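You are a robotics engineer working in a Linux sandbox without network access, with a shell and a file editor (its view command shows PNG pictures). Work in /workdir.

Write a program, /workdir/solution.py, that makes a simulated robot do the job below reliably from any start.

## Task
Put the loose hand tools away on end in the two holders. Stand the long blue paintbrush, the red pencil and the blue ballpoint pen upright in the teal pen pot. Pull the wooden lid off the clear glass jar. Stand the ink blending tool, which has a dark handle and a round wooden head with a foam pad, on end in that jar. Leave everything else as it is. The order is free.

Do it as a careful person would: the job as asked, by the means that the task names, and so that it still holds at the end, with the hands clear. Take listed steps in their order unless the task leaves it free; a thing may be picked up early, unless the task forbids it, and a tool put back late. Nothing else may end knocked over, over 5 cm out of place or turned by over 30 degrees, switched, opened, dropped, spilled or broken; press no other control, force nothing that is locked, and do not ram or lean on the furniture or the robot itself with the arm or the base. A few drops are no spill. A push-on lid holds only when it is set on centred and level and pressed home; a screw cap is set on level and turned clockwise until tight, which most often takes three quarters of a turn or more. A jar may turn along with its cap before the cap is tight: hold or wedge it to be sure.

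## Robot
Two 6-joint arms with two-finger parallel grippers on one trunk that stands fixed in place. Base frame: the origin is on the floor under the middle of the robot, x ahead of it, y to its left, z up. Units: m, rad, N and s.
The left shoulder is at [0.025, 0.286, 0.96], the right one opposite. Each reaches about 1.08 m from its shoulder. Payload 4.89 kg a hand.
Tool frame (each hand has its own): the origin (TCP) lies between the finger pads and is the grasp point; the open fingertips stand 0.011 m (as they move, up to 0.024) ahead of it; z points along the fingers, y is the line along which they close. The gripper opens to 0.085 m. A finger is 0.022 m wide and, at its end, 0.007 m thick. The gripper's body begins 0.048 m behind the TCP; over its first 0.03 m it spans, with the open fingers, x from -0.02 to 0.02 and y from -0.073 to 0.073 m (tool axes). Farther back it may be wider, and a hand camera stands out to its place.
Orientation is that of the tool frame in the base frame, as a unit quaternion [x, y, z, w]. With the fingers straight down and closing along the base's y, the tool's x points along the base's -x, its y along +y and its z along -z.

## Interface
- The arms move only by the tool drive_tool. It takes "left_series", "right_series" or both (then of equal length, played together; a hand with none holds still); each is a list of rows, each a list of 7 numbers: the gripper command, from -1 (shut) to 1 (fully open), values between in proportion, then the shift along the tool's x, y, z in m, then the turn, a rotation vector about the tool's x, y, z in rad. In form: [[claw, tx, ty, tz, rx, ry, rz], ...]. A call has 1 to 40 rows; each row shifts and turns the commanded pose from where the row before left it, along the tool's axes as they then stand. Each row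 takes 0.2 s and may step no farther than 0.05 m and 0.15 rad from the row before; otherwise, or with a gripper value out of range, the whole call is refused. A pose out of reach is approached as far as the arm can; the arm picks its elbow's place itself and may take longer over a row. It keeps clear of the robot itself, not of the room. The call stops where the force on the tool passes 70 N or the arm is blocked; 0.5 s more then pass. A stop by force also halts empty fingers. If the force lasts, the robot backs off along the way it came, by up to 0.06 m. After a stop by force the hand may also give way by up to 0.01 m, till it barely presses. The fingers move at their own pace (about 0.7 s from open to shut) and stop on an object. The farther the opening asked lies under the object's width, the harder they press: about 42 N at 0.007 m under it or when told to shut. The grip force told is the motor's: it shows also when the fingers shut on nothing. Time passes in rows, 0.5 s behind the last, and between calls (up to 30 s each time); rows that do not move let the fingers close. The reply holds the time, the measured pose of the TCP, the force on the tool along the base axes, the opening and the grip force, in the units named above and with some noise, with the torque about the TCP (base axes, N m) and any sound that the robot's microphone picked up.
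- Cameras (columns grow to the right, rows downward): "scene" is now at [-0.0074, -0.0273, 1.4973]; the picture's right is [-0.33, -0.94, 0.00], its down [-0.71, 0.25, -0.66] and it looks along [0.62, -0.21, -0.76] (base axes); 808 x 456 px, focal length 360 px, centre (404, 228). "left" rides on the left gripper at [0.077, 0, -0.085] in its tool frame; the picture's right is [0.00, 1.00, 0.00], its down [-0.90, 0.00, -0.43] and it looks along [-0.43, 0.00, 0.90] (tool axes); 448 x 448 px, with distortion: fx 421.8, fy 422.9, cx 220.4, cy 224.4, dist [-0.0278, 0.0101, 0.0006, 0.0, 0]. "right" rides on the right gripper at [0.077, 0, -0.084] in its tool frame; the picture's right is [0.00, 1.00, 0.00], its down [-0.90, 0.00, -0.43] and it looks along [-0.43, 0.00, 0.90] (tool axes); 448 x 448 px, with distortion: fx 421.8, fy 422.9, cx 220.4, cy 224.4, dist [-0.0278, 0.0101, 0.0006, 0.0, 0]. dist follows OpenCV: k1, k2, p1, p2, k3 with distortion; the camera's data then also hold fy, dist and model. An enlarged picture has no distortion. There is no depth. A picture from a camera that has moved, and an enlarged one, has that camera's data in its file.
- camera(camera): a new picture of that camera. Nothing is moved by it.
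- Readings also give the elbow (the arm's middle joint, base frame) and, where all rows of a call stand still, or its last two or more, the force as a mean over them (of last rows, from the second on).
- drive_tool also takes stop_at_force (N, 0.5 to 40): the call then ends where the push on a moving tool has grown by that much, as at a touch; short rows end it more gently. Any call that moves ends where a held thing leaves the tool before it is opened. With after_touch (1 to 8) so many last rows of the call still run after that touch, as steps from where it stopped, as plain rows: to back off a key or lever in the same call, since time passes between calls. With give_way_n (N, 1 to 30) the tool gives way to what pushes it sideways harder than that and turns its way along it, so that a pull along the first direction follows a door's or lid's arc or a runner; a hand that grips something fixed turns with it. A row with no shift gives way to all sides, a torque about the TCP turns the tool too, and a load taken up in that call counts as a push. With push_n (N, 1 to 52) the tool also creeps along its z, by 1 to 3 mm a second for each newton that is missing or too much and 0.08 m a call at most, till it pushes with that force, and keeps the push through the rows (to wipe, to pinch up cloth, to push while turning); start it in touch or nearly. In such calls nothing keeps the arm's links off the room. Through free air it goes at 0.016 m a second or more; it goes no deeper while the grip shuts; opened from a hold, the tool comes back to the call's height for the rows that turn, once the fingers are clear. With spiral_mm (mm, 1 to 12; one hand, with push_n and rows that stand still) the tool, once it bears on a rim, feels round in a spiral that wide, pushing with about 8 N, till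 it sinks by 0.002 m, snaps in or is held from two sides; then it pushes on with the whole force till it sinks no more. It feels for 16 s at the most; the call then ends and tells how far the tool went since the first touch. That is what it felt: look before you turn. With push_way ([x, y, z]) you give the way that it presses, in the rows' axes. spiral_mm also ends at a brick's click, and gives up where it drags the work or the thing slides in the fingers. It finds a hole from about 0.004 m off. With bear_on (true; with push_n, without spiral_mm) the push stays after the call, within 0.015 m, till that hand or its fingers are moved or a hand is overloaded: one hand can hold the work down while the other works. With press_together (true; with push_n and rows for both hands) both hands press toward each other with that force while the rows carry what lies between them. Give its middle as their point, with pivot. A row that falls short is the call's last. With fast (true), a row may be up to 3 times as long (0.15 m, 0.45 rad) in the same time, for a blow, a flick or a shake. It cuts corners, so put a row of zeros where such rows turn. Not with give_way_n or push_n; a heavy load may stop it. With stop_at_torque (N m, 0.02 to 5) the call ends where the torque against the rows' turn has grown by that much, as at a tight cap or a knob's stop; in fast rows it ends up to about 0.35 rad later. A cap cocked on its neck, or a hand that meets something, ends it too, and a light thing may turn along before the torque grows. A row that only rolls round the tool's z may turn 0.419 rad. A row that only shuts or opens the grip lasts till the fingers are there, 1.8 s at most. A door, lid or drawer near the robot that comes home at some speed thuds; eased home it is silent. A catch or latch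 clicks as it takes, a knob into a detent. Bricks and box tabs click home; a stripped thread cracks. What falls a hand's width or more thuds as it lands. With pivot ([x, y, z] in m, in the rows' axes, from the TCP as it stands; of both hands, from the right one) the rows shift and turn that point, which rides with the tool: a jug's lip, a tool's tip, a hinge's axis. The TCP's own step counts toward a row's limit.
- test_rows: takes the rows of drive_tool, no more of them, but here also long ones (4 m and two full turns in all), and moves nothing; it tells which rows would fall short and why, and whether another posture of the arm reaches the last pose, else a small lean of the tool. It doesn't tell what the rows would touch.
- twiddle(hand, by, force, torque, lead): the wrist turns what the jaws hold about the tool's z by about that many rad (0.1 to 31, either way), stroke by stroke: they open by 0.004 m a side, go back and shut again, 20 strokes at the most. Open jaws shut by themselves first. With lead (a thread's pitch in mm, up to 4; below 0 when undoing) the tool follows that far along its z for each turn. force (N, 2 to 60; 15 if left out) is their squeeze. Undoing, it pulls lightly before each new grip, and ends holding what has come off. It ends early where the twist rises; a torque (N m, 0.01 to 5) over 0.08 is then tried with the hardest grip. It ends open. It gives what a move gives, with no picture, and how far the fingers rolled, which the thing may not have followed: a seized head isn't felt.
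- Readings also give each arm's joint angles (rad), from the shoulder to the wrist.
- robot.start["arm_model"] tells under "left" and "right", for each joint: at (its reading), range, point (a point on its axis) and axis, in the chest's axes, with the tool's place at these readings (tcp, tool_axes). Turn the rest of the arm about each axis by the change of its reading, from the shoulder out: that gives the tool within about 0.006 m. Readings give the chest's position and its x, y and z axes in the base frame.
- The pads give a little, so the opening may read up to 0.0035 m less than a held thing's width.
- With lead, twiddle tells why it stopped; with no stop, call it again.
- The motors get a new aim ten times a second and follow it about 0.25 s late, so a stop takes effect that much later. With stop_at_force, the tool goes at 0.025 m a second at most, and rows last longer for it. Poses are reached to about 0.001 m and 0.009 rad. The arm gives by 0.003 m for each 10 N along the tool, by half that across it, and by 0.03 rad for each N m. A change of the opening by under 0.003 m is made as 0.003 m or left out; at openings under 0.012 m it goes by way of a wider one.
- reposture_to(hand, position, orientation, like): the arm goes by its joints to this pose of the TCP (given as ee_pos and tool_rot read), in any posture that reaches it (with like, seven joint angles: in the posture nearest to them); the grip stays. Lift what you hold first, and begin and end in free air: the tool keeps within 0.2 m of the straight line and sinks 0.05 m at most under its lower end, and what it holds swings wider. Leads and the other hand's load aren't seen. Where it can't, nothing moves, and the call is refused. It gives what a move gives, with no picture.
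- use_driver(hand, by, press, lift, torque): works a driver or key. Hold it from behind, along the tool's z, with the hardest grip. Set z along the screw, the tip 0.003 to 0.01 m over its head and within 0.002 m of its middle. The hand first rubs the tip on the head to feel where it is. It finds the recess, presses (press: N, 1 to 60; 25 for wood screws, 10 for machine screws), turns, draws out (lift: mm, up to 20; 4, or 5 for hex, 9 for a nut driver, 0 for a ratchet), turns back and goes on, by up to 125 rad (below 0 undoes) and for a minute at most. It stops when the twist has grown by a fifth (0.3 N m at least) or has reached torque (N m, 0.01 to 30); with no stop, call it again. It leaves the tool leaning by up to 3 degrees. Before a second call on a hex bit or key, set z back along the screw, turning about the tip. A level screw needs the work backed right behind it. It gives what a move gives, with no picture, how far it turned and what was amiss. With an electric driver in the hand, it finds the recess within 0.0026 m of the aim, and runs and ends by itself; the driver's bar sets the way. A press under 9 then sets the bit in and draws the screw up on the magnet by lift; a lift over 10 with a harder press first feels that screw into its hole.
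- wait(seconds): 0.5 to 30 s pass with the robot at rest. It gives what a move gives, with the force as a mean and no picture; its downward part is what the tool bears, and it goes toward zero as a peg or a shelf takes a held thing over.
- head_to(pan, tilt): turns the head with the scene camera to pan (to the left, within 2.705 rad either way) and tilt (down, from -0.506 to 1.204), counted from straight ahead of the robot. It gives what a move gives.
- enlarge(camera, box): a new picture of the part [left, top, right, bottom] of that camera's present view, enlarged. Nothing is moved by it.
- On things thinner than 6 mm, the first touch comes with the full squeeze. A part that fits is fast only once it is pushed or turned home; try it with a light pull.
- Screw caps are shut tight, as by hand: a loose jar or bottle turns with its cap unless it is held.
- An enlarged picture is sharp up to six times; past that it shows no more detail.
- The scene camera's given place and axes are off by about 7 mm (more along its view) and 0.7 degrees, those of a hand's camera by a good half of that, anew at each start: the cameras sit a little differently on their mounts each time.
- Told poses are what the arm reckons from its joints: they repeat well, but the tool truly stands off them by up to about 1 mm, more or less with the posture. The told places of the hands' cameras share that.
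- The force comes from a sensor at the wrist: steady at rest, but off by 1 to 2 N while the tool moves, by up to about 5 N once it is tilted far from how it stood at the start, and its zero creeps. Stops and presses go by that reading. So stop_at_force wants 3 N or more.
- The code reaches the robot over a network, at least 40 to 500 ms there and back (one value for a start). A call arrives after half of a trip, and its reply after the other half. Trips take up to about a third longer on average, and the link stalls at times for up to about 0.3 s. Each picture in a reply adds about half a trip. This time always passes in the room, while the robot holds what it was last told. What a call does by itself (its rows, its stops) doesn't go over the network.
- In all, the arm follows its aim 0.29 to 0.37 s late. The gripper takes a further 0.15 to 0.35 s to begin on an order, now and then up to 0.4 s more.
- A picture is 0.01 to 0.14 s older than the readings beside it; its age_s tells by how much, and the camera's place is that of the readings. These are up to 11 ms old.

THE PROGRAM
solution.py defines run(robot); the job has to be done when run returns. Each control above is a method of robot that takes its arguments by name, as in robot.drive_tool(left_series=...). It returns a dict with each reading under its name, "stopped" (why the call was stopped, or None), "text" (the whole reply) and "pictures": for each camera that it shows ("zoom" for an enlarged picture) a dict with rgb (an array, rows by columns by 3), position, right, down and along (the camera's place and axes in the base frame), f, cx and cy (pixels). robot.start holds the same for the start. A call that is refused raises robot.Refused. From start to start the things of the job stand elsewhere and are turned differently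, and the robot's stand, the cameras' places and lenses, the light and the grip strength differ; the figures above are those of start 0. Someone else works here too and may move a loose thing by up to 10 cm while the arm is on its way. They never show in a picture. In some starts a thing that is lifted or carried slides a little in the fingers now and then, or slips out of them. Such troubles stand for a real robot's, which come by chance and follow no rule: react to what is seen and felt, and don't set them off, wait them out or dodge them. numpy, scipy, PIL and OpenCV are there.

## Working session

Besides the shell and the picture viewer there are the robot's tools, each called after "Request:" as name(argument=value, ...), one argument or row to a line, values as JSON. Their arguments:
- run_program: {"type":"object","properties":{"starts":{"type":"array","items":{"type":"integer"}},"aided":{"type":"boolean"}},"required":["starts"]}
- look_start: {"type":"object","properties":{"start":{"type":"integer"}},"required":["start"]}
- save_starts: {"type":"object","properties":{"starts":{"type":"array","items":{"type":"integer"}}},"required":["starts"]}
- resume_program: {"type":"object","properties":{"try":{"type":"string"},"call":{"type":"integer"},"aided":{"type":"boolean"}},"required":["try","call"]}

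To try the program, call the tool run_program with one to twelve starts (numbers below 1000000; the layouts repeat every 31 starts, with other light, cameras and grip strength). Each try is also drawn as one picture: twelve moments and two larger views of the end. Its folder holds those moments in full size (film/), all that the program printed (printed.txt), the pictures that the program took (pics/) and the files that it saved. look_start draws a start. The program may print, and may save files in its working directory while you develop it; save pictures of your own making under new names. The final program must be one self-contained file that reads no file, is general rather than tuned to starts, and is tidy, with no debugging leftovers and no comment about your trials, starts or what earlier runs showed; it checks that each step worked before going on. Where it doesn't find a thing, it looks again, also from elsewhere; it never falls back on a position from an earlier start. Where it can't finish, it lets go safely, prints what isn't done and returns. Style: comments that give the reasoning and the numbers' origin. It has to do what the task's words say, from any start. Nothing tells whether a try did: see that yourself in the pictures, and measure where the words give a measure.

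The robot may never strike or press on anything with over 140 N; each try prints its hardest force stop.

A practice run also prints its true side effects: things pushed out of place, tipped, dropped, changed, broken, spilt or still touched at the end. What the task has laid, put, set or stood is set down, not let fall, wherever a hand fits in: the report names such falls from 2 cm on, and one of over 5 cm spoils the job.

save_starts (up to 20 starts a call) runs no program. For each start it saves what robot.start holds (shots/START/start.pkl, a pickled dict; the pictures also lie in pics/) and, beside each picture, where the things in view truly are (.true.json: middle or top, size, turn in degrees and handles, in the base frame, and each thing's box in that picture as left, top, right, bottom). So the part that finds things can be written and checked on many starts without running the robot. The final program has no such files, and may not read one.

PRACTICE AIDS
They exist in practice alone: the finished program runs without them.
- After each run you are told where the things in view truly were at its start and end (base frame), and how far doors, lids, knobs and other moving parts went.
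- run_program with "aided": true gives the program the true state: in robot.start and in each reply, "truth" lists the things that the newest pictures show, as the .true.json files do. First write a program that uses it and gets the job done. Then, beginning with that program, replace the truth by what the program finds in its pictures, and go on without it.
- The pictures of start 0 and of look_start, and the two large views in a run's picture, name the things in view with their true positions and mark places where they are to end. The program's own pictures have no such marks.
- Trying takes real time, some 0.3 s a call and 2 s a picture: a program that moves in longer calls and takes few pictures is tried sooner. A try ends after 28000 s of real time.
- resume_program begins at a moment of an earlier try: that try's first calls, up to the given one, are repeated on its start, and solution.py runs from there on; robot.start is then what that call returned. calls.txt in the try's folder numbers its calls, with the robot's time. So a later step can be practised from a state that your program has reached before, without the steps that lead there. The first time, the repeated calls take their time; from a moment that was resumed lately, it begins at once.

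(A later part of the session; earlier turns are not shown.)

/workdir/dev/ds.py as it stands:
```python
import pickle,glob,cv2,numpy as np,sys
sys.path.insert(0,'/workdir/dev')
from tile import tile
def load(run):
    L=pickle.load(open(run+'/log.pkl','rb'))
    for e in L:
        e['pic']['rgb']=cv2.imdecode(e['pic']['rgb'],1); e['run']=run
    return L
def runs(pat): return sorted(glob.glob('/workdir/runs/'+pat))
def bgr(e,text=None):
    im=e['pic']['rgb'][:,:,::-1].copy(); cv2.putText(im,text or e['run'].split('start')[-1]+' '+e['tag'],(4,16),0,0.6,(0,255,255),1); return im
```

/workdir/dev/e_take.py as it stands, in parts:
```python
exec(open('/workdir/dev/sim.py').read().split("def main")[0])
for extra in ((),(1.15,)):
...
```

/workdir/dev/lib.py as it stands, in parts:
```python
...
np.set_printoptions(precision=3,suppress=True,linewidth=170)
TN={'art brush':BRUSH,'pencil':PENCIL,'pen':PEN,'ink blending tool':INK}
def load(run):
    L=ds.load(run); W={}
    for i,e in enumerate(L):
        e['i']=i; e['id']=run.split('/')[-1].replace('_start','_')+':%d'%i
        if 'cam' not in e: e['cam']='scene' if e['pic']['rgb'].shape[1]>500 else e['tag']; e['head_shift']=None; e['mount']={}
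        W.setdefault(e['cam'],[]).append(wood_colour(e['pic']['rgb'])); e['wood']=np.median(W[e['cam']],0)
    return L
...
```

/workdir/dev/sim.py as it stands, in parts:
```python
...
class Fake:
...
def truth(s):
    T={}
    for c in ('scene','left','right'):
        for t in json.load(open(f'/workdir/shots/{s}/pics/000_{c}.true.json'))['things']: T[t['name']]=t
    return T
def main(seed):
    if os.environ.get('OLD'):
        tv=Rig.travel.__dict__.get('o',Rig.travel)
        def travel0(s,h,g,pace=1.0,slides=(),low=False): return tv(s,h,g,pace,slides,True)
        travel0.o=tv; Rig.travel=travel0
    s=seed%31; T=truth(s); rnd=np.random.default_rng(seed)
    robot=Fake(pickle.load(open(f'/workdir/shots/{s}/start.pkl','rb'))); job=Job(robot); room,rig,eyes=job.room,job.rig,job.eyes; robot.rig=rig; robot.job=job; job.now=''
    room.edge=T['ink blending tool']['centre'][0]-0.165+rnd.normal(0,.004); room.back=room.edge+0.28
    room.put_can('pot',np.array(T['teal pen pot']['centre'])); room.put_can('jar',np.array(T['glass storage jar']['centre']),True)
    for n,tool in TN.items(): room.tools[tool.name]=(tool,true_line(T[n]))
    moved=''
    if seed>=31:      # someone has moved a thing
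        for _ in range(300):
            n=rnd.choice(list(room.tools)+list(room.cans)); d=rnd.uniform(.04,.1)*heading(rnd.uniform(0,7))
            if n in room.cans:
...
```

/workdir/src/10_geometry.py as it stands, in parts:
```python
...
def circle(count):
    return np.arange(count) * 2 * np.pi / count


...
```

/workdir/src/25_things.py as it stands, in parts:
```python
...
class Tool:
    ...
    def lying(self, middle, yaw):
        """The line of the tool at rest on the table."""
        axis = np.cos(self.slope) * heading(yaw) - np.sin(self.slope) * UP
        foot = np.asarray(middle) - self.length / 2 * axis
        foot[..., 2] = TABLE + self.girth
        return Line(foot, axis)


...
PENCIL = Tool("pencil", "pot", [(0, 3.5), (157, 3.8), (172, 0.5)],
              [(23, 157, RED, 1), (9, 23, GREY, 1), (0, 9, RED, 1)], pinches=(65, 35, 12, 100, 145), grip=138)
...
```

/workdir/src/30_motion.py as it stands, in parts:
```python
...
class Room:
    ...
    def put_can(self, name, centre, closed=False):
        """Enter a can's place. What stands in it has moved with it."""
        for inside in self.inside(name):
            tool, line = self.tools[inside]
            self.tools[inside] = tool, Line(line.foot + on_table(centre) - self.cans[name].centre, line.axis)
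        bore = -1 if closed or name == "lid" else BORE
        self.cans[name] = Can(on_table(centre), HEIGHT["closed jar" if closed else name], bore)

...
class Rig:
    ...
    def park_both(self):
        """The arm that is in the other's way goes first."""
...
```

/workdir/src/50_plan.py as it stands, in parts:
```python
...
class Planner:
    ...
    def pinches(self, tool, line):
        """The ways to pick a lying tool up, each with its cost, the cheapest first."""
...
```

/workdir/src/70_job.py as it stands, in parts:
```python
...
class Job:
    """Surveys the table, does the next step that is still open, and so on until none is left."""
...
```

```bash
cd /workdir && cat src/60_eyes.py
```

```text
# ---------------------------------------------------------------------------------------------
# Looking. The head surveys the table; the hands' cameras measure what is about to be touched.
# ---------------------------------------------------------------------------------------------

# How each can is seen, and the least score that counts. The thresholds, here and for the tools,
# lie midway between the fits of the real things and the best fits anywhere else on the table.
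# The pot's glossy wall mirrors the table up to about 0.07 m.
CAN_FITS = {
    "pot": (functools.partial(can_fit, layer=TEAL, bottom=0, top=HEIGHT["pot"], sure=0.07), 0.42),
    "closed jar": (functools.partial(lid_fit, top=HEIGHT["closed jar"]), 0.5),
    "lid": (functools.partial(lid_fit, top=HEIGHT["lid"]), 0.5),
    "jar": (glass_fit, 0.62)}
LEAST_TOOL_FIT = 0.55
LEAST_PART_FIT = 0.4        # for a tool that is partly hidden, by the fingers or by its holder

TABLE_MIDDLE, ANYWHERE = np.array([0.8, -0.12, TABLE]), 2.0
TOOL_NAMED = {tool.name: tool for tool in TOOLS}


def corners(centre, reach, height):
    return centre + np.array(list(itertools.product((-reach, reach), (-reach, reach), (0, height))))


class Eyes:
    """Takes the pictures and keeps the room up to date."""

    def __init__(self, rig, planner):
        self.rig, self.planner, self.robot, self.room = rig, planner, rig.robot, rig.room
        self.mount = {}                 # the measured shift and turn of each hand's camera (tool axes)
        self.woods = defaultdict(list)  # the table's colour in each picture of each camera
        self.head = None                # the scene camera's geometry
        self.head_shift = None          # the measured error in its place
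        self.lid_pulled = False         # until then, the jar is found by its lid

    def develop(self, camera, data, *corrections):
        """Each camera's first pictures are of the bare table, and most later ones show much of it."""
        self.woods[camera].append(wood_colour(data["rgb"]))
        return Picture(data, np.median(self.woods[camera], 0), *corrections)

    def snap(self, hand):
        shift, turn = self.mount.get(hand, np.zeros((2, 3))) @ self.rig.pose(hand)[:3, :3].T
        return self.develop(hand, self.robot.camera(camera=hand)["pictures"][hand], shift, turn)

    def zoom(self, points):
        """An enlarged picture from the head that shows these points."""
        if self.head is None:
            self.rig.reading = self.robot.head_to(pan=-0.1, tilt=0.8)
            self.head = Camera(self.robot.camera(camera="scene")["pictures"]["scene"])
        pixels, size = self.head.project(points), self.head.size
        half = size / 2 * np.clip(np.max(np.ptp(pixels, axis=0) / size), 1 / 6, 1)
        middle = np.clip((pixels.min(0) + pixels.max(0)) / 2, half, size - half)
        box = [int(value) for value in (*(middle - half), *(middle + half))]
        data = self.robot.enlarge(camera="scene", box=box)["pictures"]["zoom"]
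        return self.develop("scene", data, 0 if self.head_shift is None else self.head_shift)

    # ----- Reading pictures

    def fit_can(self, pictures, kind, near, reach):
        """The centre of a can within reach of a point, or None."""
        fit, least = CAN_FITS[kind]
        taken = [can.centre for name, can in self.room.cans.items() if name not in kind]

        def score(picture, centres):
            free = np.all([flat_distance(centres, other) > 0.06 for other in taken], 0)
            return fit(picture, centres) * free

        region = self.room.region(near, reach)
        centre, best = best_of(find_centre(picture, score, *region) for picture in pictures)
        return centre if best >= least else None

    def spot_can(self, pictures, name, near, reach):
        """Like fit_can; for the jar it also notes whether the lid is on."""
        if name == "jar" and self.lid_pulled and "lid" not in self.room.cans:
            lid_on_jar = self.fit_can(pictures, "closed jar", self.room.cans["jar"].centre, 0.015)
            self.lid_pulled = lid_on_jar is None
        closed = name == "jar" and not self.lid_pulled
        centre = self.fit_can(pictures, "closed jar" if closed else name, near, reach)
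        if centre is not None:
            self.room.put_can(name, centre, closed)
        return centre

    def spot_tools(self, pictures, near, reach):
        """The lines of the tools that are loose within reach of a point, by name.

        Three of them are blue. The surest fit goes first and claims its pixels.
        """
        def claim(tool, line):
            for picture in pictures:
                picture.erase(tool, line)

        def best_fit(tool):
            finders = [find_lying] + [find_standing] * (tool.holder == "jar")
            region = self.room.region(near, reach)
            return best_of(find(picture, tool, *region) for picture in pictures for find in finders)

        for picture, can in itertools.product(pictures, self.room.cans.values()):
            picture.hide(silhouette(picture, can.centre, 0, can.height)[0])
        placed = self.room.inside("pot") + self.room.inside("jar")
        for name in placed:
            claim(*self.room.tools[name])
        fits, found = {tool: best_fit(tool) for tool in TOOLS if tool.name not in placed}, {}
        while fits:
            tool = max(fits, key=lambda tool: fits[tool][1])
            line, score = fits.pop(tool)
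            if score < LEAST_TOOL_FIT:
                break
            found[tool.name] = line
            claim(tool, line)
            for other, (rival, _) in fits.items():
                if rival is not None and flat_distance(other.middle(rival), tool.middle(line)) < 0.15:
                    fits[other] = best_fit(other)
        return found

    def spot(self, picture, name, near, reach):
        """Find a thing within reach of a point and enter it in the room. Returns its middle, or None."""
        if name not in TOOL_NAMED:
            return None if self.spot_can([picture], name, near, reach) is None else self.middle(name)
        line = self.spot_tools([picture], near, reach).get(name)
        if line is None:
            return None
        self.room.tools[name] = TOOL_NAMED[name], line
        return self.middle(name)

    def middle(self, name):
        if name in self.room.tools:
            tool, line = self.room.tools[name]
            return tool.middle(line)
        if name in self.room.cans:
            return self.room.cans[name].centre + 0.75 * self.room.cans[name].height * UP
        return None

    # ----- From the head

    def measure_strip(self, picture):
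        """Find the table's front edge, and where the bare wood behind it ends."""
        grid = table_grid((0.45, -0.4), (1.1, 0.1), 0.002)
        # Against the top, the floor is 0.35 as light and the table's front face 0.7.
        first = int(np.argmax(np.median(picture.sample(picture.light[None], 0, grid), 1) > 0.85))
        self.room.edge = grid[first, 0, 0]
        covered = np.mean(picture.sample(picture.wood[None], 0, grid), 1) < 0.4
        covered[:first + 60] = False
        self.room.back = grid[np.argmax(covered) if covered.any() else -1, 0, 0] - 0.015

    def survey(self):
        """Look the whole table over. The arms have to be parked."""
        tiles = [self.zoom(corners(TABLE_MIDDLE + [0, side * 0.38, 0], 0.3, 0.0)) for side in (-1, 0, 1)]
        self.measure_strip(tiles[1])
        for name in ("pot", "jar", "lid"):
            known = self.room.cans.get(name)
            if name == "lid" and not self.lid_pulled:
                continue
            # The head sees places up to 0.02 m off. Within that, a can stays where it was measured.
            if known is None or self.spot_can(tiles, name, known.centre, 0.03) is None:
                self.spot_can(tiles, name, TABLE_MIDDLE, ANYWHERE)
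            elif flat_distance(self.room.cans[name].centre, known.centre) < 0.02:
                self.room.put_can(name, known.centre, name == "jar" and not self.lid_pulled)
        for name, line in self.spot_tools(tiles, TABLE_MIDDLE, ANYWHERE).items():
            self.room.tools[name] = TOOL_NAMED[name], line

    def align(self):
        """Calibrate both hands' cameras, and the head's against them by the place of the pot."""
        for hand in HANDS:
            if hand not in self.mount:
                self.calibrate(hand)
                self.rig.park(hand)
        before = self.room.cans.get("pot")
        self.inspect("pot")
        self.rig.park_both()
        centre = self.room.cans["pot"].centre
        after = self.fit_can([self.zoom(corners(centre, 0.2, 0.1))], "pot", centre, 0.06)
        if after is None or before is None or flat_distance(after, before.centre) > 0.01:
            raise Trouble("the pot did not stay in its place")
        self.head_shift = centre - after
        self.room.cans = {"pot": self.room.cans["pot"]}

    # ----- From the hands

    def aim(self, hands, points, distances, slants, ignore=(), extra=None):
        """Bring one of these hands to where its camera shows the points. Returns which, or None."""
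        options = [(cost, pose, hand) for hand in hands
                   for cost, pose in self.planner.viewpoints(hand, points, distances, slants, ignore, extra)]
        for _, pose, hand in sorted(options, key=lambda option: option[0])[:5]:
            if OTHER[hand] in hands:
                self.rig.park(OTHER[hand])
            self.rig.asked[hand] = FULL_OPENING
            with contextlib.suppress(NoWay):        # the robot may find a pose too near the other arm
                self.rig.travel(hand, pose)
                return hand
        return None

    def calibrate(self, hand):
        """Measure how a hand's camera sits, from six looks all round a bare part of the table."""
        spots = self.room.spots(0.02)
        cans = [can.centre for can in self.room.cans.values()]
        apart = np.min([flat_distance(spots, centre) for centre in cans] + [np.full(len(spots), 0.2)], 0)
        handy = np.array([self.room.edge + 0.14, 0.7 * self.rig.arms[hand].base[1]])
        spot = spots[np.argmax(2 * apart - flat_distance(spots, handy))]
        grid = table_grid((self.room.edge + 0.02, spot[1] - 0.22), (self.room.back, spot[1] + 0.22), 0.001)
        views = []
        for index, azimuth in enumerate(circle(6) + 0.5):
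            if self.aim([hand], corners(spot, 0.05, 0.02), [(0.27, 0.4)[index % 2]], (SQUINT, 0.6),
                        extra=lambda sights: -3 * unit(sights[:, :2]) @ heading(azimuth)[:2]):
                picture = self.snap(hand)
                # The jar and its lid have the wood's colour too, but do not lie in its plane.
                rays = (picture.position - grid) / (picture.position[2] - TABLE)
                clear = [flat_distance(grid + height * rays, centre) > 0.075
                         for centre in cans for height in (0, 0.055, 0.11)]
                views.append((picture, self.rig.pose(hand)[:3, :3], np.all(clear, 0).astype(np.float32)))
        mount, agreement = find_mount(views, grid) if len(views) > 2 else (None, 0)
        if agreement < 0.3:
            raise Trouble(f"the {hand} camera's views of the table do not agree")
        self.mount[hand] = mount

    def inspect(self, name, hands=HANDS):
        """Measure a thing from close by. If it is not where it was, search the table for it."""
        known, edge = self.middle(name), self.room.edge
        sweep = list(table_grid((edge + 0.12, -0.62), (edge + 0.5, 0.5), 0.26).reshape(-1, 3))
        sweep.sort(key=lambda point: flat_distance(point, TABLE_MIDDLE if known is None else known))
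        for _ in range(16):
            if known is not None:
                tool, line = self.room.tools.get(name, (None, None))
                points = tool.points(line) if tool else corners(on_table(known), 0.03, HEIGHT["pot"])
                distance = 0.16 + 0.75 * tool.length if tool else 0.27
                # A standing tool shows its colours only from the side.
                slants = (0.8, 1.0) if tool and stands(line) else (SQUINT, 0.15, 0.6, 0.85)
                own = [name] + self.room.inside(name)
                hand = self.aim(hands, points, (distance, distance + 0.08), slants, own)
                near = known
            elif sweep:
                near = sweep.pop(0)
                hand = self.aim(hands, corners(near, 0.1, 0.02), (0.42, 0.5), (0.15, SQUINT, 0.6, 0.85))
            else:
                break
            close = known is not None
            known = self.spot(self.snap(hand), name, near, 0.2) if hand else None
            if close and known is not None and flat_distance(known, near) < 0.04:
                return
        self.room.tools.pop(name, None)
        tool = TOOL_NAMED.get(name)
        holder = tool and self.room.cans.get(tool.holder)
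        if not holder or holder.bore < 0:
            raise Trouble(f"the {name} was not found")
        # A tool that is nowhere on the table may have slipped from the hand into its holder.
        self.room.tools[name] = tool, Line(holder.centre + FLOOR * UP, UP)
        self.check_holder(tool.holder)

    def sides(self, hands, points, distances, ignore, extra=None):
        """Pictures of these points from the side: from the hands, each from a new direction, and the head."""
        used = []

        def cost(sights):
            repeats = sum(np.clip(1 - angle_between(sights, sight), 0, 1) for sight in used)
            return 3 * repeats + (extra(sights) if extra else 0)

        for _ in range(3):
            hand = self.aim(hands, points, distances, (0.9, 1.1, 1.3), ignore, cost)
            if hand:
                picture = self.snap(hand)
                used.append(points.mean(0) - picture.position)
                yield picture
        yield self.zoom(np.vstack([points - 0.1, points + 0.1]))

    def confirm(self, hand, goal=None, ignore=()):
        """Before a hand works low where it is, or goes on low to a goal, see that no can near it was moved.

        A view in which a can is partly hidden may misplace it, so one that shows it in its place decides.
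        """
        q = self.rig.joints(hand)
        if goal is not None:
            q = np.linspace(q, self.rig.arms[hand].inverse(goal)[0], 8)
        for name, can in self.room.cans.items():
            if name in ignore or not self.room.in_doubt(*self.rig.body(hand, q), [name]).any():
                continue
            moved, kind = None, self.room.kind(name)
            points, own = corners(can.centre, 0.025, can.height), [name] + self.room.inside(name)
            for picture in self.sides([OTHER[hand]], points, (0.42, 0.5), own):
                centre = self.fit_can([picture], kind, can.centre, 0.12)
                if centre is not None:
                    moved = centre if flat_distance(centre, can.centre) > 0.02 else None
                    if moved is None:
                        break
            if moved is not None:
                self.room.put_can(name, moved, kind == "closed jar")
                raise Trouble(f"the {name} has been moved")
        self.rig.park(OTHER[hand])

    def watch(self, hand, tool, held):
        """Find the holder, and the tool that a hand holds over it. Returns its line in that hand's frame."""
        pose, holder = self.rig.pose(hand), self.room.cans[tool.holder]
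        free = tool.grip - tool.depth - 0.005       # this much of it is out of the fingers
        points = np.vstack([tool.point(line_to_base(pose, held), np.linspace(0, free - 0.01, 8)),
                            corners(holder.centre, 0.025, holder.height)])
        inside, centre, score = self.room.inside(tool.holder), None, 0
        # It swings between the pads, which shows only from the side that they close along. The
        # holder may be hidden or faint from there, so each of the two counts in any view.
        for picture in self.sides([OTHER[hand]], points, (0.42, 0.5), [tool.holder] + inside,
                                  lambda sights: 3 * (1 - np.abs(sights @ pose[:3, 1]))):
            if centre is None:
                centre = self.fit_can([picture], tool.holder, holder.centre, 0.12)
            if score < LEAST_PART_FIT:
                for name in inside:
                    picture.erase(*self.room.tools[name])
                seen, score = find_held(picture, tool, pose, held)
            if centre is not None and score >= LEAST_PART_FIT:
                break
        else:
            raise Trouble(f"the {tool.name} and the {tool.holder} were not both seen")
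        # A side view tells the holder's place to about 0.008 m; one from above does better.
        if flat_distance(centre, holder.centre) > 0.008:
            self.room.put_can(tool.holder, centre)
            self.inspect(tool.holder, [OTHER[hand]])
        return seen

    def check_holder(self, holder):
        """See that the tools entered as standing in a holder do, and strike out those that do not."""
        names = sorted(self.room.inside(holder), key=lambda name: -TOOL_NAMED[name].length)
        if not names:
            return
        centre, doubted = self.room.cans[holder].centre, set(names)
        points = np.vstack([corners(centre, 0.025, HEIGHT[holder])]
                           + [tool.points(line) for tool, line in map(self.room.tools.get, names)])
        views = self.sides(HANDS, points, (0.34, 0.42), [holder] + names)
        # One view would leave the depth open. The longest tool shows most, and claims its pixels first.
        while doubted and (pictures := list(itertools.islice(views, 2))):
            for tool, expected in map(self.room.tools.get, names):
                line, score = find_upright(pictures, tool, centre, expected)
                if score >= LEAST_PART_FIT:
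                    self.room.tools[tool.name] = tool, line
                    doubted.discard(tool.name)
                    for picture in pictures:
                        picture.erase(tool, line)
        for name in doubted:
            del self.room.tools[name]
        if doubted:
            raise Trouble(f"not seen in the {holder}: {', '.join(doubted)}")
```

```bash
cd /workdir && export OMP_NUM_THREADS=1 OPENBLAS_NUM_THREADS=1 && cat dev/lib.py | head -20 && cat > dev/r548.py <<'EOF'
exec(open('/workdir/dev/sim.py').read().split("def main")[0])
s=21; T=truth(s)
robot=Fake(pickle.load(open(f'/workdir/shots/{s}/start.pkl','rb'))); job=Job(robot); room,rig,eyes=job.room,job.rig,job.eyes; robot.rig=rig; robot.job=job; job.now=''
room.edge=T['ink blending tool']['centre'][0]-0.165; room.back=room.edge+0.28
print(room.edge,room.back,{k:np.round(v['centre'],3).tolist() for k,v in T.items()})
room.put_can('pot',np.array([.826,-.065,0])); room.put_can('jar',np.array([.816,-.168,0]))
rig.park_both()
P=job.planner
for cl in (0.05,0.02,0.0):
  CLUTTER=cl
  for x in (0.96,1.0,1.035):
    out=[]
    for yaw in circle(12):
        line=PENCIL.lying(np.array([x,-.103,0]),yaw); room.tools[PENCIL.name]=PENCIL,line
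        out.append(len(P.pinches(PENCIL,line)))
    print(cl,x,out)
EOF
python dev/r548.py
```

```text
import glob,sys,time
sys.path.insert(0,'/workdir/dev')
exec(''.join(open(f).read() for f in sorted(glob.glob('/workdir/src/*.py'))))
import ds
from ds import *
np.set_printoptions(precision=3,suppress=True,linewidth=170)
TN={'art brush':BRUSH,'pencil':PENCIL,'pen':PEN,'ink blending tool':INK}
def load(run):
    L=ds.load(run); W={}
    for i,e in enumerate(L):
        e['i']=i; e['id']=run.split('/')[-1].replace('_start','_')+':%d'%i
        if 'cam' not in e: e['cam']='scene' if e['pic']['rgb'].shape[1]>500 else e['tag']; e['head_shift']=None; e['mount']={}
        W.setdefault(e['cam'],[]).append(wood_colour(e['pic']['rgb'])); e['wood']=np.median(W[e['cam']],0)
    return L
def true_line(t):
    tool=TN[t['name']]; yaw=np.radians(t['yaw'])+{'pen':np.pi,'ink blending tool':np.pi/2}.get(t['name'],0)
    return tool.lying(np.array(t['centre']),yaw)
def pic(e):
    if e["cam"]=="scene": return Picture(e["pic"],e['wood']) if e["head_shift"] is None else Picture(e["pic"],e['wood'],e["head_shift"])
    if e['cam'] not in e['mount']: return Picture(e["pic"],e['wood'])
0.6789999999999999 0.959 {'art brush': [0.878, 0.114, 0.765], 'teal pen pot': [0.826, -0.061, 0.809], 'pencil': [0.784, 0.093, 0.764], 'pen': [0.865, -0.385, 0.765], 'glass storage jar': [0.814, -0.17, 0.807], 'ink blending tool': [0.844, 0.31, 0.775], 'lid': [0.814, -0.17, 0.857]}
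0.05 0.96 [0, 3, 6, 0, 0, 1, 0, 3, 6, 0, 0, 1]
0.05 1.0 [1, 4, 4, 0, 0, 0, 0, 3, 2, 0, 0, 1]
0.05 1.035 [0, 3, 0, 0, 0, 0, 0, 2, 0, 0, 0, 0]
0.02 0.96 [1, 6, 12, 6, 0, 3, 1, 8, 14, 4, 0, 3]
0.02 1.0 [1, 7, 12, 0, 0, 1, 1, 6, 8, 0, 2, 2]
0.02 1.035 [0, 9, 6, 0, 0, 1, 1, 5, 2, 0, 0, 2]
0.0 0.96 [1, 6, 12, 6, 0, 3, 1, 8, 14, 4, 0, 3]
0.0 1.0 [1, 7, 12, 0, 0, 1, 1, 6, 8, 0, 2, 2]
0.0 1.035 [0, 9, 6, 0, 0, 1, 1, 5, 2, 0, 0, 2]
```

View /workdir/shots/21/pics/000_scene.png

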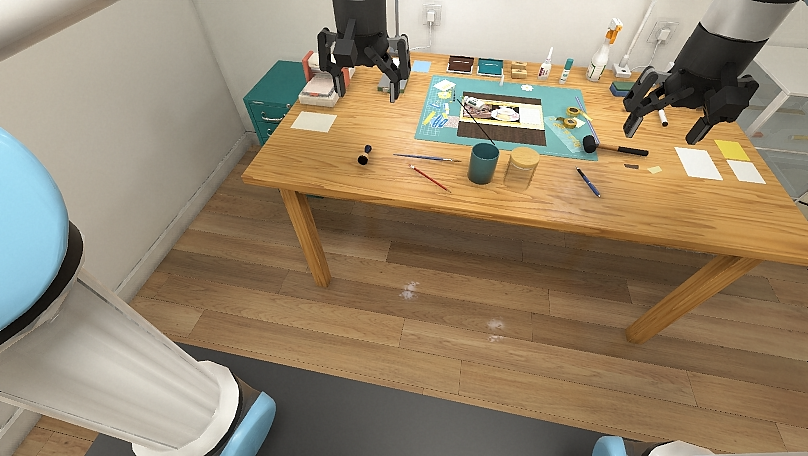

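```bash
cd /workdir && for s in 542 543 544 545 546 547 549 550 551 552 553; do echo "== $s: $(tail -1 runs/048_start$s/calls.txt)"; cut -c1-170 runs/048_start$s/printed.txt; done; grep -n "camera\|enlarge" runs/048_start548/calls.txt | sed -n 1,200p | awk '{printf "%s:%s%s ", $2, $1, substr($4,1,1)}' | cut -c1-50 >/dev/null; awk '$4=="enlarge"{printf "%s ", $1}' runs/048_start548/calls.txt; cat dev/ed.py dev/build.sh; grep -l "jar is not in" runs/*/printed.txt | wc -l; grep -l "jar is not in" runs/*/printed.txt
```

```text
== 542: 432 977.9 s enlarge
The job is done.
== 543: 450 965.0 s enlarge
Could not put the jar back in its place: the jar is not in the right hand
The job is done.
== 544: 483 1161.0 s enlarge
Could not put the jar back in its place: the jar is not in the right hand
Could not stand the paintbrush in the pot: the right arm was stopped: stopped in row 10 (right hand): the held thing left the tool; the commanded pose is now the measured
The job is done.
== 545: 507 1113.1 s enlarge
Could not put the jar back in its place: the jar is not in the right hand
Could not stand the paintbrush in the pot: the right arm was stopped: stopped in row 6 (right hand): the held thing left the tool; the commanded pose is now the measured 
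The job is done.
== 546: 453 1037.1 s enlarge
Could not stand the paintbrush in the pot: the paintbrush is not where it was
Could not stand the paintbrush in the pot: the left arm was stopped: stopped in row 11 (left hand): the held thing left the tool; the commanded pose is now the measured o
The job is done.
== 547: 470 1069.1 s enlarge
Could not stand the paintbrush in the pot: the left arm was stopped: stopped in row 7 (left hand): the held thing left the tool; the commanded pose is now the measured on
The job is done.
== 549: 484 1055.9 s enlarge
The job is done.
== 550: 392 873.4 s enlarge
The job is done.
== 551: 463 964.0 s enlarge
Could not pull the lid off the jar: the right arm was stopped: stopped in row 21 (right hand): the held thing left the tool; the commanded pose is now the measured one
Could not stand the paintbrush in the pot: the right arm was stopped: stopped in row 7 (right hand): the held thing left the tool; the commanded pose is now the measured 
The job is done.
== 552: 474 961.6 s enlarge
Could not put the jar back in its place: the right hand met something too soon on its way down
Could not stand the pen in the pot: the pen is not where it was
The job is done.
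== 553: 398 900.4 s enlarge
The job is done.
7 8 9 55 56 57 58 88 89 90 127 128 129 180 181 182 238 239 240 265 266 267 330 331 332 398 399 400 427 428 429 472 473 474 491 492 493 509 510 511 526 527 528 545 546 547 564 565 566 586 587 588 def sub(f,a,b):
    f='/workdir/src/'+f; s=open(f).read(); assert s.count(a)==1,(f,a,s.count(a)); open(f,'w').write(s.replace(a,b))
def between(f,a,b,new):
    """replace from marker a up to (not including) marker b"""
    f='/workdir/src/'+f; s=open(f).read(); assert s.count(a)==1,(f,a,s.count(a)); i=s.index(a); j=s.index(b,i+1) if b else len(s); open(f,'w').write(s[:i]+new+s[j:])
#!/bin/bash
# build.sh [dev]: solution.py from src (with the logging wrapper if "dev")
cd /workdir; cat src/*.py > solution.py; [ "$1" = dev ] && cat dev/wrap.py >> solution.py; python -c "exec(open('solution.py').read())" && wc -l solution.py
9
runs/015_start5/printed.txt
runs/019_start201/printed.txt
runs/019_start204/printed.txt
runs/024_start241/printed.txt
runs/025_start268/printed.txt
runs/028_start326/printed.txt
runs/048_start543/printed.txt
runs/048_start544/printed.txt
runs/048_start545/printed.txt
```

```bash
cd /workdir && ls -d src_v1* && ls runs | awk -F_ '{print $1}' | uniq -c | tail -14 && md5sum runs/04[1-8]*/solution.py | awk '{print substr($1,1,8), substr($2,6,3)}' | uniq -c && diff src_v11/70_job.py src/70_job.py | head -220
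```

```text
src_v1
src_v10
src_v11
src_v12
src_v13
     12 035
     12 036
      1 037
      1 038
      1 039
      1 040
      1 041
     12 042
      1 043
     12 044
      1 045
     12 046
      1 047
     12 048
      1 77492292 041
     12 a3920c55 042
      1 1e3c834d 043
     12 a3920c55 044
      1 28d984a5 045
     12 ae12875e 046
      1 affe3fc0 047
     12 ce3d1fb8 048
44c44
<     # ----- The jar
---
>     # ----- The jar and its lid
46,47c46,47
<     def enclose(self, hand, pose, run):
<         """Slide the open fingers over the jar along their length, and grip.
---
>     def enclose(self, hand, pose, run, name):
>         """Slide the open fingers over a can along their length, and grip.
56c56
<                 self.expect_grip(hand, 2 * CAN_RADIUS, "jar")
---
>                 self.expect_grip(hand, 2 * CAN_RADIUS, name)
59c59
<         raise Trouble(f"the {hand} hand did not get round the jar")
---
>         raise Trouble(f"the {hand} hand did not get round the {name}")
61,63c61,63
<     def take_jar(self, hand, grip):
<         """Grip the jar or its lid from above. Returns the wrist's force from before."""
<         planned = self.room.cans["jar"].centre
---
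>     def take_can(self, hand, grip, name):
>         """Grip the jar or the lid from above. Returns the wrist's force from before."""
>         planned = self.room.cans[name].centre
66c66
<         seen = self.eyes.spot_can([self.eyes.snap(hand)], "jar", planned, 0.03)
---
>         seen = self.eyes.spot_can([self.eyes.snap(hand)], name, planned, 0.03)
68,69c68
<             raise Trouble("the jar is not where it was")
<         shift = seen - planned
---
>             raise Trouble(f"the {name} is not where it was")
71c70
<         self.enclose(hand, shifted(grip, shift), 0.032 if self.room.jar_is_open() else 0.023)
---
>         self.enclose(hand, shifted(grip, seen - planned), GRIP_DEPTH[self.room.kind(name)] + 0.01, name)
74,75c73,75
<     def carry_jar(self, hand, way):
<         """Carry the gripped jar low along a way and stand it at its end."""
---
>     def carry_jar(self, carry):
>         """Carry the gripped jar along its way and stand it at the end."""
>         hand, _, way, lift = carry
77,78c77,79
<         stations = [shifted(start, point - can.centre + LIFT * UP) for point in [can.centre, *way[1:]]]
<         self.eyes.confirm(hand, stations[-1], ["jar"])
---
>         stations = [shifted(start, point - can.centre + lift * UP) for point in [can.centre, *way[1:]]]
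>         goal = shifted(stations[-1], -lift * UP)
>         self.eyes.confirm(hand, goal, ["jar"])
84c85
<             self.set_down(hand, shifted(stations[-1], -LIFT * UP), LIFT - 0.002)
---
>             self.set_down(hand, goal, LIFTS[0] - 0.002)
95c96
<         plan = self.planner.opening()
---
>         plan = with_least_lift(self.planner.opening)
98,100c99,101
<         top, side = plan.top_hand, OTHER[plan.top_hand]
<         empty = self.take_jar(top, plan.grip)
<         if len(plan.way) > 1:
---
>         top, side, way = plan.carry.hand, OTHER[plan.carry.hand], plan.carry.way
>         empty = self.take_can(top, plan.carry.grip, "jar")
>         if len(way) > 1:
103c104
<             self.carry_jar(top, plan.way)
---
>             self.carry_jar(plan.carry)
105c106
<         side_grip = shifted(plan.side, centre - plan.way[-1])
---
>         side_grip = shifted(plan.side, centre - way[-1])
108c109
<         self.enclose(side, side_grip, 0.045)
---
>         self.enclose(side, side_grip, 0.045, "jar")
121c122
<         self.lay_lid(top, grip, plan.way)
---
>         self.lay_lid(top, shifted(grip, -LID_DROP * UP), centre, way)
123,128c124,131
<     def lay_lid(self, hand, grip, way):
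<         """`grip` is the pose in which the hand held the lid on the jar. The jar's way back stays free."""
<         rig, centre = self.rig, self.room.cans["jar"].centre
<         middle = centre + (HEIGHT["closed jar"] - HEIGHT["lid"] / 2) * UP
<         ring = to_local(grip, middle + (CAN_RADIUS - HEIGHT["lid"] / 2) * heading(circle(8)))
<         rig.load[hand] = np.column_stack([ring, np.full(len(ring), HEIGHT["lid"] / 2)])
---
>     def lay_lid(self, hand, grip, centre, way):
>         """Lay the held lid down clear of the jar, of its old place and of the way between them.
> 
>         `grip` is the pose that the hand would have if the lid lay on the table at `centre`.
>         """
>         rig, half = self.rig, HEIGHT["lid"] / 2
>         ring = to_local(grip, centre + half * UP + (CAN_RADIUS - half) * heading(circle(8)))
>         rig.load[hand] = np.column_stack([ring, np.full(len(ring), half)])
133c136
<             rest = self.planner.lid_rest(hand, grip, centre, home + way + [centre])
---
>             rest = self.planner.lid_rest(hand, grip, centre, home + way + [self.room.cans["jar"].centre])
145a149,170
>     def lid_in_the_way(self):
>         """Whether the lid has fallen or been moved against a loose tool, or into the jar's place."""
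>         room = self.room
>         if "lid" not in room.cans:
>             return False
>         centre, settled = room.cans["lid"].centre, [*room.cans, *room.inside("pot"), *room.inside("jar")]
>         at_home = self.jar_home is not None and flat_distance(centre, self.jar_home) < 2 * CAN_RADIUS
>         return at_home or room.things_gap(centre + 0.005 * UP, settled) < CAN_RADIUS + 0.005
> 
>     def move_lid(self):
>         self.eyes.inspect("lid")
>         self.rig.park_both()
>         plan = self.planner.lid_grip()
>         if plan is None:
>             raise Trouble("no hand can take the lid")
>         hand = plan[0]
>         self.take_can(*plan, "lid")
>         grip, centre = self.rig.pose(hand), self.room.cans.pop("lid").centre
>         self.rig.glide(hand, shifted(grip, PULL * UP), 0.2)
>         self.expect_grip(hand, 2 * CAN_RADIUS, "lid")
>         self.lay_lid(hand, grip, centre, [self.room.cans["jar"].centre])
> 
150,151c175,179
<             plan = self.planner.jar_move(self.room.cans["jar"].centre, self.jar_home)
<             if plan is None:
---
>             goal = self.planner.jar_place(self.jar_home)
>             if goal is None:
>                 raise Trouble("something is in the jar's place")
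>             carry = with_least_lift(functools.partial(self.planner.jar_move, goal))
>             if carry is None:
153,157c181,184
<             hand, grip, way = plan
<             self.take_jar(hand, grip)
<             self.carry_jar(hand, way)
<             self.release(hand, FULL_OPENING)
<             self.rig.glide(hand, backed(self.rig.pose(hand), 0.06))
---
>             self.take_can(carry.hand, carry.grip, "jar")
>             self.carry_jar(carry)
>             self.release(carry.hand, FULL_OPENING)
>             self.rig.glide(carry.hand, backed(self.rig.pose(carry.hand), 0.06))
337a365,366
>         if self.lid_in_the_way():
>             steps.append(("lay the lid aside", self.move_lid, True))
```

```bash
cd /workdir && for s in 543 544 545 542; do echo "== $s"; awk 'NR>=128 && NR<=215 {printf "%s:%s%s ", $1, $2, substr($4,1,1)}' runs/048_start$s/calls.txt; echo; done; head -3 runs/048_start543/calls.txt
```

```text
== 543
128:260.3d 129:260.4c 130:260.8t 131:264.0d 132:264.2t 133:267.7d 134:267.8c 135:269.8d 136:276.7d 137:278.8d 138:279.0t 139:283.2d 140:283.3c 141:283.8t 142:288.1d 143:290.2d 144:296.3d 145:301.0d 146:302.5d 147:304.6d 148:304.7t 149:308.0d 150:308.1e 151:308.3e 152:308.5e 153:315.6t 154:317.7d 155:317.8c 156:318.8t 157:320.9d 158:321.0t 159:323.9d 160:323.9c 161:325.4t 162:328.2d 163:333.4t 164:336.5d 165:336.7t 166:340.1d 167:340.2c 168:340.6t 169:344.1d 170:344.1c 171:345.7d 172:348.2d 173:350.8d 174:352.3d 175:354.0d 176:355.9d 177:356.0t 178:360.6d 179:360.8t 180:365.3d 181:366.8d 182:370.2d 183:372.3d 184:374.2d 185:375.7d 186:377.6d 187:377.7t 188:381.4d 189:381.5t 190:389.8d 191:390.0t 192:394.4d 193:394.5c 194:395.0t 195:399.5d 196:401.0d 197:405.8d 198:411.0d 199:411.2t 200:415.9d 201:415.9c 202:416.3t 203:421.0d 204:422.5d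 205:424.0d 206:427.5d 207:427.6t 208:429.9d 209:430.3t 210:432.8d 211:432.9c 212:433.4t 213:435.9d 214:436.1t 215:441.4d 
== 544
128:297.0t 129:301.9d 130:302.1c 131:304.5d 132:311.6d 133:313.9d 134:314.2t 135:317.7d 136:318.1c 137:318.8t 138:322.4d 139:324.6d 140:333.5d 141:335.6d 142:339.2d 143:340.9d 144:343.2d 145:343.5t 146:347.0d 147:347.4e 148:348.0e 149:348.6e 150:358.1t 151:361.1d 152:361.4c 153:362.7t 154:365.8d 155:366.1t 156:369.2d 157:369.5c 158:372.7t 159:375.8d 160:381.1t 161:384.4d 162:384.7c 163:386.6d 164:389.4d 165:392.1d 166:393.8d 167:395.7d 168:397.8d 169:398.1t 170:404.8d 171:405.1t 172:410.4d 173:412.1d 174:415.8d 175:417.9d 176:419.9d 177:421.7d 178:423.8d 179:424.2t 180:429.4d 181:429.8t 182:438.6d 183:440.7d 184:441.1t 185:446.0d 186:446.3c 187:447.1t 188:452.0d 189:453.7d 190:458.7d 191:464.9d 192:465.2t 193:470.8d 194:471.0c 195:471.8t 196:477.3d 197:479.0d 198:480.6d 199:484.4d 200:484.7t 201:487.8d 202:488.3t 203:491.0d 204:491.3c 205:492.1t 206:495.6d 207:495.9c 208:497.6t 209:500.5d 210:500.8e 211:501.4e 212:502.0e 213:508.3t 214:512.2d 215:512.5c 
== 545
128:275.5d 129:275.8c 130:277.9d 131:284.8d 132:286.9d 133:287.0t 134:290.6d 135:290.6c 136:291.1t 137:294.6d 138:296.8d 139:302.5d 140:305.6d 141:307.0d 142:309.1d 143:309.3t 144:312.2d 145:312.3e 146:312.6e 147:312.9e 148:323.9t 149:326.6d 150:326.7c 151:327.5t 152:330.2d 153:330.4t 154:333.3d 155:333.4c 156:336.4t 157:339.3d 158:344.6t 159:347.7d 160:347.8c 161:349.5d 162:352.0d 163:354.5d 164:356.0d 165:357.7d 166:359.6d 167:359.7t 168:365.6d 169:365.8t 170:370.7d 171:372.2d 172:375.7d 173:377.8d 174:380.1d 175:381.6d 176:383.6d 177:383.7t 178:388.2d 179:388.4t 180:397.1d 181:398.7d 182:398.9t 183:403.4d 184:403.4c 185:404.0t 186:408.5d 187:410.1d 188:414.9d 189:420.3d 190:420.5t 191:425.4d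 192:425.5c 193:425.9t 194:430.8d 195:432.3d 196:433.8d 197:437.3d 198:437.4t 199:440.2d 200:440.6t 201:443.0d 202:443.1c 203:443.6t 204:446.9d 205:447.0c 206:448.4t 207:451.1d 208:451.2e 209:451.5e 210:451.8e 211:458.7t 212:462.0d 213:462.1c 214:463.2t 215:466.5d 
== 542
128:277.3d 129:277.5e 130:277.9e 131:278.4e 132:285.6t 133:288.7d 134:288.9c 135:290.0t 136:293.1d 137:293.3t 138:296.4d 139:296.6c 140:298.2t 141:301.2d 142:306.4t 143:309.4d 144:309.7t 145:313.8d 146:314.0c 147:314.7t 148:318.7d 149:318.9c 150:320.8d 151:323.6d 152:326.4d 153:328.0d 154:329.9d 155:331.9d 156:332.2t 157:337.0d 158:337.3t 159:342.1d 160:343.8d 161:347.4d 162:349.7d 163:351.5d 164:353.1d 165:355.2d 166:355.4t 167:359.3d 168:359.6t 169:367.6d 170:367.9t 171:372.2d 172:372.4c 173:373.1t 174:377.4d 175:379.1d 176:384.1d 177:389.9d 178:390.1t 179:394.6d 180:394.8c 181:395.3t 182:399.8d 183:401.4d 184:403.1d 185:406.7d 186:407.0t 187:410.0d 188:410.5t 189:413.4d 190:413.6c 191:414.3t 192:417.2d 193:417.4t 194:422.3d 195:422.5c 196:423.9t 197:428.7d 198:428.9e 199:429.4e 200:429.9e 201:435.7t 202:439.4d 203:439.6c 204:441.0t 205:443.3d 206:443.5c 207:445.5t 208:449.4d 209:461.7t 210:466.7d 211:467.0t 212:471.2d 213:471.4c 214:472.1t 215:476.5d 
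1 0.1 s test_rows
2 3.2 s drive_tool
3 3.3 s test_rows
```

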